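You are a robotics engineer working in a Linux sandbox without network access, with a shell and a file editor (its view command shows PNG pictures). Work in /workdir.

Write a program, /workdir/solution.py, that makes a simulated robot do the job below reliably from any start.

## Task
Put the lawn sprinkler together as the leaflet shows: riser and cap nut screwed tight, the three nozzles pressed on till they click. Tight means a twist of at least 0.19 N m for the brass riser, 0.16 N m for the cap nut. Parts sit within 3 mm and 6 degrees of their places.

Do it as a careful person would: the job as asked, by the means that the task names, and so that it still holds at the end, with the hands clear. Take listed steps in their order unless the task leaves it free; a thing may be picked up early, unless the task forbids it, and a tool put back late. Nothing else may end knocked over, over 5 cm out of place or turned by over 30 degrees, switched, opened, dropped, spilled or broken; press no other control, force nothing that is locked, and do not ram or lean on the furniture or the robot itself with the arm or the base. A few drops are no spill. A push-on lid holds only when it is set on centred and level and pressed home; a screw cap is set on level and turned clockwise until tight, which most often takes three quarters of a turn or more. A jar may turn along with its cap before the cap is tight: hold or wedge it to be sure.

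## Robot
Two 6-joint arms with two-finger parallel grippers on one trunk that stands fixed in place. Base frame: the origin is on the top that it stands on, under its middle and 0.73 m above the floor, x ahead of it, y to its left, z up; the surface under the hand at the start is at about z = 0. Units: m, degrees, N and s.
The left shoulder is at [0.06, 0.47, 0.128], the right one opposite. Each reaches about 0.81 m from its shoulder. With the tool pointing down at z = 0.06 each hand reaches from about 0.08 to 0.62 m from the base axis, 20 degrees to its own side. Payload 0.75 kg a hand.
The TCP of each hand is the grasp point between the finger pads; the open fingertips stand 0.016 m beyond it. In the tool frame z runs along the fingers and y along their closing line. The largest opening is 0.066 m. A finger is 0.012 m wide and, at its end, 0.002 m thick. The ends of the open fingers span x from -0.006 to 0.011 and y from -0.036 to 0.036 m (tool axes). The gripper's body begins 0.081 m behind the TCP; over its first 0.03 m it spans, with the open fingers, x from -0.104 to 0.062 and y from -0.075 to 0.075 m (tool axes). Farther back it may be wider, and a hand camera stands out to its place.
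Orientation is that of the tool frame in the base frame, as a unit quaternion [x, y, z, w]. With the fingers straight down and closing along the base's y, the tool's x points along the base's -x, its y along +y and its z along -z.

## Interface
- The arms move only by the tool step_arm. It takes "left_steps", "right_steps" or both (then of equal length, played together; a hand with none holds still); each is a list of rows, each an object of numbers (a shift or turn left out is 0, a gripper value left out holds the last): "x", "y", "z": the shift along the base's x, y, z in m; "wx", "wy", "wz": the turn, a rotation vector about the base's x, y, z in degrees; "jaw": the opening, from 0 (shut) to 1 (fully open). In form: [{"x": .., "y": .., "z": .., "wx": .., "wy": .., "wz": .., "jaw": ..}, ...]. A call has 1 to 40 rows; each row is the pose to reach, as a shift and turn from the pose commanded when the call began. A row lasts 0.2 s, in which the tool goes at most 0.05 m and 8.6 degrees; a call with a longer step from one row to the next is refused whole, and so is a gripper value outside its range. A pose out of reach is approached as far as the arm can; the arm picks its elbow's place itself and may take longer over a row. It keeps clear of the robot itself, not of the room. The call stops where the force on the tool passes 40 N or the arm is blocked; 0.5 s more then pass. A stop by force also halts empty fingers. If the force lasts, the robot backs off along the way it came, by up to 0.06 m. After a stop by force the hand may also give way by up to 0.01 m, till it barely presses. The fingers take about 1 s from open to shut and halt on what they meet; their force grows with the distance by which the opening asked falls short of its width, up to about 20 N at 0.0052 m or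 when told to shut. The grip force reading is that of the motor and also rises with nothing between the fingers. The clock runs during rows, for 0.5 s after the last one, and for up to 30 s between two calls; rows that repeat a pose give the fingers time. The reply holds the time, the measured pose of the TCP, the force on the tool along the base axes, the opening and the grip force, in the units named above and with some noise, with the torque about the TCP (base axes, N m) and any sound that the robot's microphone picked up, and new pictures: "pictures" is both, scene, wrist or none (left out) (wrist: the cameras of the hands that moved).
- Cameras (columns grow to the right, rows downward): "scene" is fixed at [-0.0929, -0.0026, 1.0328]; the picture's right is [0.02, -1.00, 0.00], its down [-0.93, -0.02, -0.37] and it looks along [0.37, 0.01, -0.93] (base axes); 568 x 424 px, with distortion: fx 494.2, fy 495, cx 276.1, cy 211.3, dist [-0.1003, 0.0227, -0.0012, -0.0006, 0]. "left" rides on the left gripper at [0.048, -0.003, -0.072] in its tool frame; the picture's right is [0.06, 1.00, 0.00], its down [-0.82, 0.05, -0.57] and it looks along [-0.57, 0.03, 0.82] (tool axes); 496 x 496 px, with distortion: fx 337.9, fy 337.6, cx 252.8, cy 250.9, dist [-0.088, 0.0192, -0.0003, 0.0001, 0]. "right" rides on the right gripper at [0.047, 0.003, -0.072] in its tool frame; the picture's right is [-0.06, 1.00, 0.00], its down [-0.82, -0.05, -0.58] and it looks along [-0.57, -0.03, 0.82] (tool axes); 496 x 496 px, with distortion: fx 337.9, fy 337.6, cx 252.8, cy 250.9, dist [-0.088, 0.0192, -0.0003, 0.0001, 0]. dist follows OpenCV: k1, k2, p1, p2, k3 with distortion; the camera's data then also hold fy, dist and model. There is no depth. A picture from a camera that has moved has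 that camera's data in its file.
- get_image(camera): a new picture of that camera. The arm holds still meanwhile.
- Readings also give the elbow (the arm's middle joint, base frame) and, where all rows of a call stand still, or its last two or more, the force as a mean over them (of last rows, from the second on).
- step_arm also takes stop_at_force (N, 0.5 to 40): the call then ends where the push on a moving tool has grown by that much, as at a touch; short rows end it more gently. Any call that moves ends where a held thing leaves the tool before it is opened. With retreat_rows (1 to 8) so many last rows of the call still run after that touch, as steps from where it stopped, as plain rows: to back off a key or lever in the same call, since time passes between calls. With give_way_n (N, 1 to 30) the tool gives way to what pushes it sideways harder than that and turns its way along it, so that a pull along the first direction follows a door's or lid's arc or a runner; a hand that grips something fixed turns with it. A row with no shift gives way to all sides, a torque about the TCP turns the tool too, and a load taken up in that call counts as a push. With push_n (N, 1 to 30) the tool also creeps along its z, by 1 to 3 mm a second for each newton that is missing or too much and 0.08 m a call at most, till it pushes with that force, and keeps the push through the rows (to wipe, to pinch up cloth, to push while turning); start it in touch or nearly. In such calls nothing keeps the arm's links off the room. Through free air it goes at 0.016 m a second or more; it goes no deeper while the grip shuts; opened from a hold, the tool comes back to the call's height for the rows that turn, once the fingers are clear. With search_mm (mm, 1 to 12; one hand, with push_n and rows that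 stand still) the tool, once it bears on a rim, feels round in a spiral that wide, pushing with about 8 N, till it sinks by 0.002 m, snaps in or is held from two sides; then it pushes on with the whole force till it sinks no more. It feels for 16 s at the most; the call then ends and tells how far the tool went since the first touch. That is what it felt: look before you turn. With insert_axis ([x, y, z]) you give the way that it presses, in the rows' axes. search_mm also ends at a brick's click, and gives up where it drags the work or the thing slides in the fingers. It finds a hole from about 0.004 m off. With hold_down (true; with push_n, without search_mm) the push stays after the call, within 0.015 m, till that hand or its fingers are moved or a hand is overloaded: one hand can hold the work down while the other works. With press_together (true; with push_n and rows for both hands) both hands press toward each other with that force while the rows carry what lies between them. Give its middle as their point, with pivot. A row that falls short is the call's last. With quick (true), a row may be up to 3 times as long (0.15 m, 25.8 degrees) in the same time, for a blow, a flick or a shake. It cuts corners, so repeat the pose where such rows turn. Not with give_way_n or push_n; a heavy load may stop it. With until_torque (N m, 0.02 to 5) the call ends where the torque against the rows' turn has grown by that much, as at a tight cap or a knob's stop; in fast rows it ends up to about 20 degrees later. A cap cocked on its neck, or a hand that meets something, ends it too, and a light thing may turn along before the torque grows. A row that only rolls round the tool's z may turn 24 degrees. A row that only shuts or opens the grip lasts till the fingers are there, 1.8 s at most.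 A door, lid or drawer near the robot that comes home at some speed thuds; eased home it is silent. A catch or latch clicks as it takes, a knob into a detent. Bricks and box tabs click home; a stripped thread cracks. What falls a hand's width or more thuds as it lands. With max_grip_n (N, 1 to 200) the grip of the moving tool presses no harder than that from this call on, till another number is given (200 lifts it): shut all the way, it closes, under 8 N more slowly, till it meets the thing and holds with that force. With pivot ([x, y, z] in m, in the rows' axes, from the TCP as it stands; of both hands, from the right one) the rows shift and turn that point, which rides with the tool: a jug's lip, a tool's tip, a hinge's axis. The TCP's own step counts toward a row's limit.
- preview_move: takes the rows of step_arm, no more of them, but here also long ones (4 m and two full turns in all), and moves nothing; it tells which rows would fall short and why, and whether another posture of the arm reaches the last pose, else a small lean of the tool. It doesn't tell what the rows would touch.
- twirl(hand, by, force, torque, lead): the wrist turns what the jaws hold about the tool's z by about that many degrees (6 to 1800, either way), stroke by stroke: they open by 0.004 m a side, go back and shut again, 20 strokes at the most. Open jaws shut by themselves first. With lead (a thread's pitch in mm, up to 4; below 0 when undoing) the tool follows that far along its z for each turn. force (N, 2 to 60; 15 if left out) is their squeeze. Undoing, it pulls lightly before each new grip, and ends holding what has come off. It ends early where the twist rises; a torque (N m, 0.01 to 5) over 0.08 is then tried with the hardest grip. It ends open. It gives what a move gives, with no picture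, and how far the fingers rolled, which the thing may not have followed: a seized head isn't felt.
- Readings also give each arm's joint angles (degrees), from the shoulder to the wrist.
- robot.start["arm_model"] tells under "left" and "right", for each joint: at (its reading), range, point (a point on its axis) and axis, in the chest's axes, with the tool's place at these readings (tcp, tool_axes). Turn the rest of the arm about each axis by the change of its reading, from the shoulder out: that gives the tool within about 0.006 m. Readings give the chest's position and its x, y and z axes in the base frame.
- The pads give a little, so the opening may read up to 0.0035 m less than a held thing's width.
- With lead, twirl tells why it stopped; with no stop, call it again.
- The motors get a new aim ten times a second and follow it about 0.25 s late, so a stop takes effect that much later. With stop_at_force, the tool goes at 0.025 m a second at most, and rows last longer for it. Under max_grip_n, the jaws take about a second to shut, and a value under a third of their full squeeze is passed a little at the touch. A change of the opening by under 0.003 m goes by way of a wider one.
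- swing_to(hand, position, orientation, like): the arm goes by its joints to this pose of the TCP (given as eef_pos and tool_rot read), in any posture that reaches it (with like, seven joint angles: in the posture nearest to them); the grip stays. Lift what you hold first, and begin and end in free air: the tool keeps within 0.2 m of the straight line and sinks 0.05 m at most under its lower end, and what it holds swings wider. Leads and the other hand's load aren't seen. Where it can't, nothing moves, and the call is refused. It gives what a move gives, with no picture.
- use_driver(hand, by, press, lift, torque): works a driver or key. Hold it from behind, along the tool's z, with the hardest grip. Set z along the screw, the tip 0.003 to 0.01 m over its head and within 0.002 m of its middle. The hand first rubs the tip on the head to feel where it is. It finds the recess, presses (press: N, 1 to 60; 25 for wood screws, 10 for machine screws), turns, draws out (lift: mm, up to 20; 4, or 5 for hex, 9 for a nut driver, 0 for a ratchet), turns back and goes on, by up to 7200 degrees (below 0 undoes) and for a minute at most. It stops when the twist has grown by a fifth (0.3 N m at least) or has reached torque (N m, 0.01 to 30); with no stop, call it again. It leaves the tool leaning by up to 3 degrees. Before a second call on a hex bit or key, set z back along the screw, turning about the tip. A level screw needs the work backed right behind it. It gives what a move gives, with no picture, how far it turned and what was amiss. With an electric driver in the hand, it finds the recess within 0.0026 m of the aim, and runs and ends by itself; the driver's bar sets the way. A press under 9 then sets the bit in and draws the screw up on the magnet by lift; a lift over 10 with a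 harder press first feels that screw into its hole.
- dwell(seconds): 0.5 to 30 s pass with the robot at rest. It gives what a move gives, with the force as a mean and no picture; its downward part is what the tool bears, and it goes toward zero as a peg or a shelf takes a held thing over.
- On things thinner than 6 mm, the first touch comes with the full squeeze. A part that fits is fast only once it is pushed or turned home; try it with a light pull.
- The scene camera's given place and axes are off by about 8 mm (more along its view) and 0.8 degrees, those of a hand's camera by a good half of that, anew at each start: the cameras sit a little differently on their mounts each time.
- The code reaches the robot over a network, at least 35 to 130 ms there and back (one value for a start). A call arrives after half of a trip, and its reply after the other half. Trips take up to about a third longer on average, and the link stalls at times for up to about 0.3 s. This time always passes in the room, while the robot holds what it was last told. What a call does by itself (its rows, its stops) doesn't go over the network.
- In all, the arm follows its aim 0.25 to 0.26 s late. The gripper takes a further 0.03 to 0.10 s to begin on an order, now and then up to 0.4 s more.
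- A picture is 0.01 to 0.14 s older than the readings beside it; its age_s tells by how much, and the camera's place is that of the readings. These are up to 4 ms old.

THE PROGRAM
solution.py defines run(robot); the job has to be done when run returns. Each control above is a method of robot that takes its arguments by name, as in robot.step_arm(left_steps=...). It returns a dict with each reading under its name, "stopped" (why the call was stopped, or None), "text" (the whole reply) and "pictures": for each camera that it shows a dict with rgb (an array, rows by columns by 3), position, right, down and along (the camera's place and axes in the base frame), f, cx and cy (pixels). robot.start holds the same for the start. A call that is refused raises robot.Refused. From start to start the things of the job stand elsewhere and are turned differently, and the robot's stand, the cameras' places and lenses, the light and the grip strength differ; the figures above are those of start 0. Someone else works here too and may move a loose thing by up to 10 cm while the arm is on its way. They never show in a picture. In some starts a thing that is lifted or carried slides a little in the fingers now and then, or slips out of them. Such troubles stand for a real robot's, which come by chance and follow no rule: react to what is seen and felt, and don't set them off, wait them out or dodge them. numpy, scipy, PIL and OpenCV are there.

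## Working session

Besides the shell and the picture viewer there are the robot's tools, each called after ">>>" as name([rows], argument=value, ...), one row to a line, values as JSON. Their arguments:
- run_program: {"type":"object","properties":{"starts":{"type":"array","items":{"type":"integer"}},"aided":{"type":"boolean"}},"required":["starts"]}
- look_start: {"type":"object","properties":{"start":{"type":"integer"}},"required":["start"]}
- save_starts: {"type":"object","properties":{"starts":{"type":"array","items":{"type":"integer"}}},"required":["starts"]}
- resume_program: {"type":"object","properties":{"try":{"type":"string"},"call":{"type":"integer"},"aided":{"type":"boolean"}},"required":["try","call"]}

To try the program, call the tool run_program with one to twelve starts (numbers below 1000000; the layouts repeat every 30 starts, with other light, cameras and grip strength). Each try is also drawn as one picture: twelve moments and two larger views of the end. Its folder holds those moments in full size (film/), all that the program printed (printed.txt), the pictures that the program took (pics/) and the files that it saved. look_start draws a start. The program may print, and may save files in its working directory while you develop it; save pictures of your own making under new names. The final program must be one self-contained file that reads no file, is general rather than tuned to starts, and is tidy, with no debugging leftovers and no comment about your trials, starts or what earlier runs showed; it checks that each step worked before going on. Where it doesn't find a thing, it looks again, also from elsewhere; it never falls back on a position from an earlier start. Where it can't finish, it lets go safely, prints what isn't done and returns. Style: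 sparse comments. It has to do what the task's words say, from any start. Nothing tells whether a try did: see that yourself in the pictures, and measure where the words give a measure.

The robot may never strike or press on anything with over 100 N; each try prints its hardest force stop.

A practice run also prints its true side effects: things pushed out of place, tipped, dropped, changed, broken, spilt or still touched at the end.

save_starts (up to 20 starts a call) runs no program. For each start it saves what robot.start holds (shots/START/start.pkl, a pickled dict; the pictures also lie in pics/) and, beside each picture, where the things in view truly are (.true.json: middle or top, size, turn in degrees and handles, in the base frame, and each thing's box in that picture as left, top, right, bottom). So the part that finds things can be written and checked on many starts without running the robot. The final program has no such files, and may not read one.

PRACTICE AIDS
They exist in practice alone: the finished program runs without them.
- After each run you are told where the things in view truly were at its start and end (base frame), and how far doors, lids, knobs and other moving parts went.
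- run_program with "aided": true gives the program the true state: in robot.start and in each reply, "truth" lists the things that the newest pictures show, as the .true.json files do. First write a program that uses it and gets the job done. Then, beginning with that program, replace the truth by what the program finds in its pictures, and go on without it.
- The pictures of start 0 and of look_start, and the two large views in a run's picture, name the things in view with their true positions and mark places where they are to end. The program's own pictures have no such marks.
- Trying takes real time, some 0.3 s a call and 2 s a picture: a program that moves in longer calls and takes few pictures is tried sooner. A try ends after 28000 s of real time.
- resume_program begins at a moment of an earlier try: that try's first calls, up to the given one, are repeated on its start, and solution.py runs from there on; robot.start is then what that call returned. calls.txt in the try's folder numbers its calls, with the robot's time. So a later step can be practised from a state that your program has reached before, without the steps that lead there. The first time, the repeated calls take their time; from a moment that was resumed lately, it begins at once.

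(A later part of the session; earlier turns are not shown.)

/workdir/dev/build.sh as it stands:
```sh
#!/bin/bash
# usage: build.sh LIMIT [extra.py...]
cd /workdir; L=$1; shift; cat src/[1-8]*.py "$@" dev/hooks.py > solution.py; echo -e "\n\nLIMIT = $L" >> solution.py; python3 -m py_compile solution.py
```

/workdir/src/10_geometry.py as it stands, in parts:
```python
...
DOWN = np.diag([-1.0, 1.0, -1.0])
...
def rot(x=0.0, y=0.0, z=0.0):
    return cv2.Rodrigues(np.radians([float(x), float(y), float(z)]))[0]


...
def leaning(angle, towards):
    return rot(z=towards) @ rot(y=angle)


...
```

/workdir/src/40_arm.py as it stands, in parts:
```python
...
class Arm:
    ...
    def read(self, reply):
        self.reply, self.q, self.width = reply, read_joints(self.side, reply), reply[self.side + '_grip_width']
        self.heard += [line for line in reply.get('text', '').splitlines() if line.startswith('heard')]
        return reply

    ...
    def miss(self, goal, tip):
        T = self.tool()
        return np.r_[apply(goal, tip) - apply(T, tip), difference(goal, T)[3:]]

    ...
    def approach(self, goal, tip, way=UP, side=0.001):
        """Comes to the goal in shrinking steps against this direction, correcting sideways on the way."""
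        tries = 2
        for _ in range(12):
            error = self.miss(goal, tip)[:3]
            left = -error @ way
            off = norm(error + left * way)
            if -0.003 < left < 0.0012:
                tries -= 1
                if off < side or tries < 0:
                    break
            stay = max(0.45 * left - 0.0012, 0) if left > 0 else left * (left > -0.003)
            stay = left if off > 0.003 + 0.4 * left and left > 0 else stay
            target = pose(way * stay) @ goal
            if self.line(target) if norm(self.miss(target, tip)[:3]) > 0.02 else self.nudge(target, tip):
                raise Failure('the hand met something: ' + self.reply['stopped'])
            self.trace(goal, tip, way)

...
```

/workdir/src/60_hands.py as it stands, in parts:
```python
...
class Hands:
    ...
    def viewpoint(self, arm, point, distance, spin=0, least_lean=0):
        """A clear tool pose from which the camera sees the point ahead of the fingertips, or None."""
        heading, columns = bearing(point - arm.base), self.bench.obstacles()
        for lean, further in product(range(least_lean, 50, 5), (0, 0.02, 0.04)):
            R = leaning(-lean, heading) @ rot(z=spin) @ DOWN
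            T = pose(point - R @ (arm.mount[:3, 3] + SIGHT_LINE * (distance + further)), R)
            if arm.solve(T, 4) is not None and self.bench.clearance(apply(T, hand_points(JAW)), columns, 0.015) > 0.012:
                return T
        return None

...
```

```bash
cd /workdir; for s in 335 349; do echo == $s; grep -v "step left\| cal \|text: stops" runs/026_start$s/out.txt | grep -B14 -A10 SETBACK | cut -c1-220; done
```

```text
== 335
[561 777s] gripped 0.0167 33.3
[563 779s] held nozzle share 0.73 pos [ 491.76 -186.63   44.5 ] tilt 5.6 moved [-0.15  0.44  0.73  2.7  -4.8  -0.  ] TRUE [0.483, -0.192] 0.045 t0 y36
[565 784s] held nozzle share 0.83 pos [326.38 106.31 132.16] tilt 0.3 moved [-0.21 -0.16  0.31  0.15 -0.01  0.  ] TRUE [0.322, 0.104] 0.131 t6 y66
[565 784s] spigot spigot share 0.85 pos [327.02 105.22  85.47] tilt 0.1 moved [ 0.46 -0.2  -0.42  0.09 -0.07  0.  ] 
[572 789s] held nozzle share 0.83 pos [326.56 104.66 124.97] tilt 5.4 moved [-0.34 -0.56 -0.21 -5.01  2.89 -0.02] TRUE [0.322, 0.103] 0.124 t5 y65
[572 789s] spigot spigot share 0.78 pos [326.71 105.11  85.53] tilt 0.0 moved [-0.1  -0.46 -0.36  0.04 -0.03 -0.  ] 
[573 790s] held nozzle share 0.87 pos [326.5  104.6  125.07] tilt 5.3 moved [ 0.02  0.    0.    0.1  -0.06  0.  ] TRUE [0.322, 0.102] 0.124 t5 y65
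[573 790s] spigot spigot share 0.80 pos [326.73 105.08  85.45] tilt 0.1 moved [ 0.19 -0.32 -0.43  0.1  -0.05 -0.  ] 
[574 791s] held nozzle share 0.85 pos [326.41 104.64 125.05] tilt 5.2 moved [ 0.02  0.05 -0.03  0.04  0.05 -0.01] TRUE [0.322, 0.102] 0.124 t5 y65
[574 791s] spigot spigot share 0.84 pos [326.67 105.04  85.43] tilt 0.2 moved [ 0.14 -0.36 -0.46  0.13 -0.08  0.  ] 
[575 792s] held nozzle share 0.86 pos [326.39 104.63 125.17] tilt 5.2 moved [-0.02 -0.01  0.02 -0.01 -0.04  0.  ] TRUE [0.322, 0.102] 0.124 t5 y65
[575 792s] spigot spigot share 0.79 pos [326.76 105.07  85.51] tilt 0.1 moved [ 0.28 -0.29 -0.38  0.09 -0.05  0.  ] 
[576 793s] held nozzle share 0.86 pos [326.34 104.6  125.26] tilt 5.2 moved [ 0.04 -0.04 -0.    0.02 -0.   -0.  ] TRUE [0.322, 0.102] 0.125 t5 y65
[576 793s] spigot spigot share 0.80 pos [326.72 105.14  85.49] tilt 0.1 moved [ 0.16 -0.28 -0.4   0.08 -0.05 -0.  ] 
[576 793s] SETBACK nozzle the nozzle could not be lined up
[578 796s] rest 3.0311 [0.19 0.01 0.02] 30.0 0.2156
[580 800s] held nozzle share 0.80 pos [187.5   12.98  33.41] tilt 0.9 moved [-0.08 -0.34  0.23  0.08 -0.12 -0.  ] TRUE [0.182, 0.011] 0.033 t1 y81
[593 817s] examined nozzle share 1.74 pos [190.37  11.26  -0.21] tilt 0.0 moved  TRUE [0.185, 0.01] 0.0 t0 y80
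[595 820s] foot foot share 0.85 pos [368.27  36.01  11.65] tilt 0.0 moved [ 0.85 -0.63 -0.84 -0.01  0.   -0.  ] TRUE [0.381, 0.032] 0.012 t0 y-92
[595 820s] rotor rotor share 0.59 pos [368.56  36.89  84.94] tilt 0.2 moved [ 0.28  0.88 -0.11 -0.11  0.13 -0.79] TRUE [0.367, 0.047] 0.085 t0 y18
[595 820s] perch nozzle share 0.23 pos [447.27  28.43  99.82] tilt 0.2 moved [-1.   -8.36  2.06  0.06 -0.19 -6.  ] TRUE [0.322, -0.036] 0.099 t2 y-16
[595 820s] coloured 0.0
[595 820s] perch nozzle share 0.21 pos [324.31 102.8   98.14] tilt 0.0 moved [-3.29 -2.1   0.39 -0.01  0.03  3.  ] TRUE [0.322, -0.036] 0.099 t2 y-16
[595 820s] coloured 0.0
[595 820s] plan nozzle 2.0049 direct left 0.0 squeeze 0.0
== 349
[238 402s] foot foot share 0.89 pos [365.43  79.27  11.76] tilt 0.0 moved [ 0.45 -0.38 -1.17 -0.   -0.   -0.  ] TRUE [0.384, 0.08] 0.012 t0 y-90
[243 406s] held bearing bush share 0.53 pos [364.31  79.72 139.89] tilt 0.7 moved [-0.24  0.27  0.6  -0.17 -0.18  0.  ] TRUE [0.364, 0.08] 0.138 t3 y-84
[243 406s] foot foot share 0.89 pos [365.6   79.37  11.99] tilt 0.0 moved [ 0.16  0.1   0.23 -0.01  0.   -0.  ] TRUE [0.384, 0.08] 0.012 t0 y-90
[261 421s] held bearing bush share 0.68 pos [365.19  79.8   73.74] tilt 4.5 moved [-0.25  0.26 -0.21  3.31  3.37 -0.  ] TRUE [0.366, 0.079] 0.073 t2 y-83
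[261 421s] SEAT bearing bush [-0.41  0.43  0.15] inside 18.4 tilt 4.5045
[265 425s] foot foot share 0.90 pos [365.62  79.25  12.16] tilt 0.0 moved [ 0.02 -0.12  0.17 -0.03 -0.01 -0.  ] TRUE [0.384, 0.08] 0.012 t0 y-90
[265 425s] perch bearing bush share 0.48 pos [364.86  79.56  75.63] tilt 0.1 moved [-0.76  0.31  1.87  0.1  -0.05 -0.  ] TRUE [0.365, 0.08] 0.074 t0 y-83
[265 425s] coloured 0.3820646
[265 425s] CHECKPOINT 3
[265 425s] plan rotor 0.0089 direct left 0.0 squeeze 0.0
[267 429s] loose rotor share 0.66 pos [303.53 379.86  12.13] tilt 0.2 moved [-0.51  0.72  0.27  0.    0.22  0.35] TRUE [0.316, 0.373] 0.012 t0 y-83
[271 433s] at grasp [-0.21  0.13  0.34  0.04  0.14 -0.39]
[273 435s] gripped 0.0352 22.6
[275 437s]    text: stopped in row 1 (left hand): the held thing left the tool; the commanded pose is now the measured one
[275 437s] SETBACK rotor the rotor is not in the fingers
[282 446s] foot foot share 0.98 pos [365.52  79.44  11.9 ] tilt 0.0 moved [-0.1   0.18 -0.26 -0.04  0.01 -0.  ] TRUE [0.384, 0.08] 0.012 t0 y-90
[282 446s] perch rotor share 0.18 pos [365.55  79.14  85.28] tilt 0.2 moved [ 0.03 -0.3  -0.02  0.13  0.11  5.63] TRUE [0.314, 0.372] 0.012 t0 y-82
[282 446s] coloured 0.16039531
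[288 460s] examined rotor share 1.55 pos [302.28 377.36  11.82] tilt 0.0 moved  TRUE [0.314, 0.372] 0.012 t0 y-82
[288 460s] plan rotor 0.0084 direct left 0.0 squeeze 0.0
[290 464s] loose rotor share 0.68 pos [301.77 378.12  11.88] tilt 0.3 moved [-0.51  0.75  0.06 -0.08  0.25  0.37] TRUE [0.314, 0.372] 0.012 t0 y-82
[293 467s] at grasp [ 0.08  0.77 -1.1  -0.01 -0.04  0.03]
[295 470s] gripped 0.0352 22.8
[297 472s] held rotor share 0.51 pos [300.41 377.75  40.61] tilt 1.1 moved [ 0.09 -0.74  1.03  0.08  0.63 -0.24] TRUE [0.313, 0.371] 0.041 t0 y-82
[299 476s] held rotor share 0.52 pos [365.97  79.01 146.71] tilt 1.2 moved [ 0.06  0.03 -0.2   0.11  0.41  0.05] TRUE [0.375, 0.069] 0.147 t0 y-102
--
[621 932s] held nozzle share 0.75 pos [447.79  79.71 136.28] tilt 0.1 moved [-0.05 -0.06 -0.12 -0.26 -0.39 -0.  ] TRUE [0.447, 0.081] 0.136 t0 y51
[621 932s] spigot spigot share 0.64 pos [445.4   78.28  85.88] tilt 0.0 moved [-0.56  0.1   0.    0.04  0.02  0.  ] 
[625 936s] held nozzle share 0.81 pos [444.27  76.53 125.89] tilt 1.2 moved [-0.    0.17  0.19 -0.72 -0.77 -0.  ] TRUE [0.444, 0.078] 0.125 t1 y51
[625 936s] spigot spigot share 0.51 pos [445.44  78.18  85.83] tilt 0.0 moved [-0.52 -0.1  -0.04 -0.   -0.01  0.  ] 
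[631 941s] held nozzle share 0.82 pos [445.71  77.97 101.7 ] tilt 0.6 moved [-0.2   0.09  0.31  0.67  0.72  0.01] TRUE [0.445, 0.079] 0.101 t0 y51
[631 941s] SEAT nozzle [ 0.26 -0.2   3.17] inside 2.5 tilt 0.6298
[633 944s] held nozzle share 0.77 pos [445.33  77.7  139.62] tilt 0.8 moved [ 0.16 -0.25 -0.33 -0.87 -0.96 -0.01] TRUE [0.445, 0.079] 0.139 t0 y51
[633 944s] spigot spigot share 0.59 pos [445.92  78.18  85.9 ] tilt 0.0 moved [-0.04  0.01  0.02 -0.01  0.02  0.  ] 
[637 947s] held nozzle share 0.73 pos [446.32  78.5  126.23] tilt 0.4 moved [-0.05  0.16  0.24 -0.07 -0.05 -0.  ] TRUE [0.446, 0.079] 0.126 t1 y51
[637 947s] spigot spigot share 0.57 pos [445.78  78.2   85.86] tilt 0.0 moved [-0.18  0.02 -0.02 -0.01  0.    0.  ] 
[646 955s] held nozzle share 0.80 pos [446.41  77.72 104.49] tilt 0.5 moved [-0.02  0.1  -0.04  0.59  0.52  0.  ] TRUE [0.446, 0.078] 0.104 t0 y51
[646 955s] SEAT nozzle [ 0.63 -0.48  5.93] inside 2.5 tilt 0.5187
[648 957s] held nozzle share 0.76 pos [446.71  77.37 133.05] tilt 2.5 moved [ 0.94 -0.91 -3.07  1.63  2.27  0.03] TRUE [0.445, 0.079] 0.136 t0 y51
[648 957s] spigot spigot share 0.41 pos [445.23  82.46  85.83] tilt 0.0 moved [-0.73  4.26 -0.05  0.    0.01  2.5 ] 
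[648 957s] SETBACK nozzle a spigot is not where it was
[650 960s] rest 3.5071 [0.45 0.22 0.03] 0.0 2.918
[652 964s] held nozzle share 0.83 pos [452.62 219.46  45.72] tilt 2.2 moved [-0.06  0.16  0.5  -0.5   0.02 -0.  ] TRUE [0.452, 0.221] 0.048 t0 y27
[665 980s] examined nozzle share 1.67 pos [449.62 221.15  11.99] tilt 0.0 moved  TRUE [0.449, 0.222] 0.012 t0 y26
[667 983s] foot foot share 0.94 pos [366.07  78.52  11.38] tilt 0.0 moved [ 0.1  -0.55 -1.1  -0.03  0.01 -0.  ] TRUE [0.384, 0.079] 0.012 t0 y-90
[667 983s] rotor rotor share 0.40 pos [365.8   79.7   84.89] tilt 0.0 moved [-0.26  1.18  0.12  0.03  0.01  1.5 ] TRUE [0.375, 0.069] 0.085 t0 y-99
[667 983s] perch nozzle share 0.35 pos [445.86  84.77 102.13] tilt 0.2 moved [-0.17  3.84  4.66  0.18 -0.01  3.  ] TRUE [0.449, 0.222] 0.012 t0 y26
[667 983s] coloured 0.0
[667 983s] plan nozzle 2.6311 direct left 0.0 squeeze 0.0
[669 988s] loose nozzle share 0.74 pos [449.6 221.3  12.1] tilt 0.1 moved [-0.02  0.15  0.11 -0.08 -0.07 -0.  ] TRUE [0.449, 0.222] 0.012 t0 y26
[672 991s] at grasp [ 0.44  0.71 -0.89 -0.05  0.2   0.06]
```

```bash
cd /workdir; for s in 331 333 335 341 343 349 353; do echo == $s; grep "SEAT\|heard\|rotor turned\|CHECKPOINT" runs/026_start$s/out.txt | sed 's/ inside [0-9.]*//; s/ *text://; s/SEAT //' | cut -c1-110 | grep -v CHECK; done
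```

```text
== 331
[97 183s] grit screen [-0.05 -0.11 -0.06] tilt 2.3023
[133 226s] brass riser [-0.07 -0.4   5.41] tilt 0.4989
[261 421s] bearing bush [ 0.39 -0.18  1.37] tilt 1.3549
[301 464s] rotor [ 0.54 -0.55  0.44] tilt 0.5668
[332 501s] cap nut [-0.04 -0.6   9.03] tilt 0.5811
[510 776s] nozzle [ 0.25  0.6  -1.45] tilt 0.1658
[511 777s] heard: snap
[513 778s] rotor turned -0.8627
[567 853s] heard: snap
[570 856s] nozzle [ 0.39 -0.49 -4.33] tilt 0.2752
[572 857s] rotor turned 0.6819
[652 989s] nozzle [ 0.46 -1.67 -0.7 ] tilt 0.673
[654 991s] heard: snap
[656 993s] rotor turned -0.0129
== 333
[98 189s] grit screen [-0.68 -0.8   1.69] tilt 1.1084
[154 274s] brass riser [0.04 0.28 5.29] tilt 0.3109
[271 456s] bearing bush [ 0.61 -0.12 36.71] tilt 0.7153
[295 478s] bearing bush [ 0.7   0.05 -0.84] tilt 1.2026
[327 517s] rotor [ 0.35 -0.37  0.05] tilt 0.2167
[356 552s] cap nut [-0.05 -0.76  8.47] tilt 1.0159
[502 808s] nozzle [0.91 1.52 5.63] tilt 0.6003
[517 821s] nozzle [0.51 1.57 5.82] tilt 0.3028
[529 832s] heard: snap
[531 834s] nozzle [-0.06  0.34 -3.94] tilt 0.1628
[533 836s] rotor turned -9.7309
[565 873s] nozzle [1.56 0.   5.72] tilt 1.2279
[580 887s] heard: snap
[581 887s] nozzle [ 2.22  0.28 -4.39] tilt 0.4033
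[583 889s] rotor turned -11.7401
[614 929s] nozzle [1.15 2.54 3.28] tilt 0.208
[629 942s] nozzle [1.1  3.41 5.01] tilt 0.7871
[645 957s] nozzle [1.77 1.7  0.29] tilt 1.8454
[648 959s] heard: snap
[650 961s] rotor turned -0.5577
== 335
[93 169s] grit screen [-0.11  0.41  9.33] tilt 0.1118
[106 180s] grit screen [-0.13  0.37  8.49] tilt 0.235
[123 194s] grit screen [ 0.42 -0.29  0.87] tilt 0.1254
[155 230s] brass riser [ 1.    0.99 10.33] tilt 6.5189
[176 248s] brass riser [0.34 0.01 4.61] tilt 0.0893
[294 418s] bearing bush [ 0.2  -0.14 17.84] tilt 1.0507
[333 460s] rotor [ 0.19 -0.17 -0.16] tilt 0.311
[363 493s] cap nut [ 0.18 -0.35  8.67] tilt 0.6747
[516 735s] nozzle [0.26 0.4  6.43] tilt 0.752
[530 747s] nozzle [-0.37  0.42  6.5 ] tilt 0.1985
[546 760s] heard: snap
[547 761s] nozzle [-0.37  0.12 -3.18] tilt 0.1475
[549 762s] rotor turned 1.8707
[620 850s] nozzle [0.54 0.05 1.68] tilt 0.4842
[622 852s] heard: snap
[624 854s] rotor turned 0.0001
[679 926s] heard: snap
[680 927s] nozzle [ 0.76 -2.03 -4.03] tilt 0.3752
[682 928s] rotor turned -1.457
== 341
[98 183s] grit screen [-0.32 -0.15  0.66] tilt 0.1927
[131 216s] brass riser [-0.51  0.08  5.06] tilt 0.2648
[229 366s] bearing bush [-0.17  0.7   0.79] tilt 2.5605
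[263 402s] rotor [ 0.08 -0.58  0.06] tilt 1.0103
[289 437s] cap nut [-0.86 -0.78  8.86] tilt 1.4243
[470 690s] heard: snap
[472 691s] nozzle [ 0.47  0.24 -4.42] tilt 0.5329
[474 693s] rotor turned 1.6049
[505 735s] nozzle [ 2.48  2.1  -0.4 ] tilt 0.3184
[507 736s] heard: snap
[509 738s] rotor turned -4.8342
[565 807s] nozzle [ 0.91  1.74 -1.25] tilt 0.5291
[568 810s] heard: snap
[570 811s] rotor turned 1.7715
== 343
[101 183s] grit screen [0.51 1.36 0.6 ] tilt 2.4506
[182 310s] brass riser [-0.08 -0.03  8.41] tilt 10.9863
[202 328s] brass riser [-0.18 -0.13  4.88] tilt 0.4707
[301 480s] bearing bush [ 0.09  0.23 35.09] tilt 0.9963
[327 501s] bearing bush [ 0.15  0.17 -0.36] tilt 2.5437
[361 546s] rotor [-0.34 -0.56  0.21] tilt 2.1472
[390 586s] cap nut [0.41 0.07 8.73] tilt 0.5403
[539 815s] heard: snap
[540 815s] nozzle [ 0.23  0.24 -3.24] tilt 0.511
[542 817s] rotor turned -1.3422
[569 846s] nozzle [0.31 0.8  5.18] tilt 0.7547
[582 858s] nozzle [-0.4   1.17  0.23] tilt 0.2315
[584 860s] heard: snap
[586 862s] rotor turned -7.3827
[643 930s] nozzle [ 1.39  2.11 -3.19] tilt 1.0961
[644 931s] heard: snap
[646 932s] rotor turned 2.6779
== 349
[123 224s] grit screen [-0.34  0.25  3.69] tilt 2.3312
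[154 257s] brass riser [-0.33  0.18  5.63] tilt 0.1637
[261 421s] bearing bush [-0.41  0.43  0.15] tilt 4.5045
[317 491s] rotor [-0.75  0.87  0.3 ] tilt 1.5231
[345 520s] cap nut [0.43 0.01 8.32] tilt 0.3652
[493 760s] nozzle [-0.61 -0.28  0.37] tilt 0.0648
[495 762s] heard: snap
[497 764s] rotor turned -0.1961
[548 836s] nozzle [ 1.04 -1.16  5.56] tilt 0.6415
[562 848s] nozzle [ 2.01 -1.45  4.4 ] tilt 0.4776
[577 862s] nozzle [ 1.16 -0.36 -2.65] tilt 0.878
[578 863s] heard: snap
[580 864s] rotor turned -6.1953
[631 941s] nozzle [ 0.26 -0.2   3.17] tilt 0.6298
[646 955s] nozzle [ 0.63 -0.48  5.93] tilt 0.5187
[693 1011s] nozzle [ 1.24  1.1  -0.47] tilt 0.295
[695 1013s] heard: snap
[697 1015s] rotor turned 3.1055
== 353
[95 176s] grit screen [0.19 0.52 2.3 ] tilt 0.7861
[127 214s] brass riser [ 0.43 -0.72  4.83] tilt 0.4294
[227 374s] bearing bush [-0.18  0.39  0.68] tilt 2.6755
[255 409s] rotor [ 0.2  -0.2  28.13] tilt 0.1826
[277 432s] rotor [0.04 0.28 0.51] tilt 2.554
[334 521s] cap nut [0.93 0.52 8.92] tilt 0.9915
[511 783s] nozzle [0.27 1.91 5.32] tilt 1.1106
[525 796s] heard: snap
[526 796s] nozzle [-0.56  0.17 -3.91] tilt 0.3006
[528 798s] rotor turned -7.0121
[557 841s] nozzle [1.44 0.04 1.36] tilt 0.7723
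[561 844s] heard: snap
[563 846s] rotor turned 0.9971
[656 992s] nozzle [ 0.66 -0.51 -0.03] tilt 0.2592
[657 993s] heard: snap
[659 995s] rotor turned 0.6549
```

```bash
cd /workdir; python3 - <<'E'
def sub(f,a,b):
    s=open(f).read(); assert s.count(a)==1,(f,a,s.count(a)); open(f,'w').write(s.replace(a,b))
sub('src/60_hands.py','''        for lean, further in product(range(least_lean, 50, 5), (0, 0.02, 0.04)):
            R = leaning(-lean, heading) @ rot(z=spin) @ DOWN
''','''        for lean, sign, further in product(range(least_lean, 50, 5), (-1, 1), (0, 0.02, 0.04)):
            R = leaning(sign * lean, heading) @ rot(z=spin) @ DOWN
''')
sub('src/40_arm.py','''            error = self.miss(goal, tip)[:3]
            left = -error @ way
            off = norm(error + left * way)
            if -0.003 < left < 0.0012:
                tries -= 1
                if off < side or tries < 0:''','''            error, turn = self.miss(goal, tip).reshape(2, 3)
            left = -error @ way
            off = norm(error + left * way)
            if -0.003 < left < 0.0012:
                tries -= 1
                if off < side and norm(turn[:2]) < 2 or tries < 0:''')
E
python3 dev/drytest.py 14 > /tmp/d1.txt 2>&1 & python3 dev/cover.py; wait; cat /tmp/d1.txt; dev/build.sh 2600
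```

```text
0 -0.07  -0 -0 -1 -1 -1 0 0 1 1 0 elbow 0.056
0 -0.02  -0 -0 -1 -1 -1 0 0 1 1 0 elbow 0.059
0 0.03  -0 -0 -1 -1 -0 0 0 1 1 0 elbow 0.051
0 0.08  -0 -0 -1 -1 -0 0 0 1 1 1 elbow 0.051
0 0.13  -0 -0 -1 -0 -0 0 0 1 1 1 elbow 0.050
14 y0.13  reen:R0>L0 iser:R0>L0 bush:R30>L0 otor:L0  nut:R0>L0 zzle:L10 zzle:L0 zzle:R120>R70>L0 elbow 0.031 [] ['carryzzle:7/0.042/0.000/0.000', 'ex2:7/0.110/0.000/0.000'] 34s
Traceback (most recent call last):
  File "/workdir/dev/cover.py", line 18, in <module>
    try: v=job.glance(arm,p,rnd)
           ~~~~~~~~~~^^^^^^^^^^^
  File "/workdir/src/70_survey.py", line 26, in glance
    view = self.look_at(arm, station, distance, wrap(spin + 50 * turn, 260))
  File "/workdir/src/60_hands.py", line 62, in look_at
    return None if T is None else self.look_from(arm, T)
                                  ~~~~~~~~~~~~~~^^^^^^^^
  File "/workdir/src/60_hands.py", line 55, in look_from
    self.travel(arm, T, JAW)
    ~~~~~~~~~~~^^^^^^^^^^^^^
  File "/workdir/src/60_hands.py", line 27, in travel
    self.follow(arm, q, width)
    ~~~~~~~~~~~^^^^^^^^^^^^^^^
  File "/workdir/src/60_hands.py", line 35, in follow
    if arm.play(self.bench.route(arm, q, points, 0.06 if self.load else 0.11), width):
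                ~~~~~~~~~~~~~~~~^^^^^^^^^^^^^^^^^^^^^^^^^^^^^^^^^^^^^^^^^^^^^
  File "/workdir/src/50_bench.py", line 125, in route
    self.log('ROUTE', len(options), least, at_start, at_goal) if len(options) > 6 else None
    ^^^^^^^^
AttributeError: 'Bench' object has no attribute 'log'
```

```bash
cd /workdir; echo "Bench.log=Arm.log=staticmethod(lambda *a:None)" >> dev/offline.py; python3 dev/cover.py | tail -5; dev/build.sh 2600; df -h /workdir | tail -1
```

```text
1 -0.07  -57 -57 -58 -61 -61 -66 -73 -56 -56 -57 -59 -58 -60 -63 elbow 0.042
1 -0.02  -57 -57 -58 -61 -60 -63 -71 -56 -56 -57 -60 -58 -61 -68 elbow 0.043
1 0.03  -56 -57 -58 -60 -59 -61 -72 -56 -57 -57 -60 -59 -63 -71 elbow 0.075
1 0.08  -56 -57 -58 -59 -58 -59 -65 -57 -57 -57 -61 -60 -66 -72 elbow 0.042
1 0.13  -57 -57 -57 -58 -57 -60 -61 -56 -57 -57 -61 -62 -72 -70 elbow 0.032
/dev/vda        252G  4.8G   77G   6% /
```

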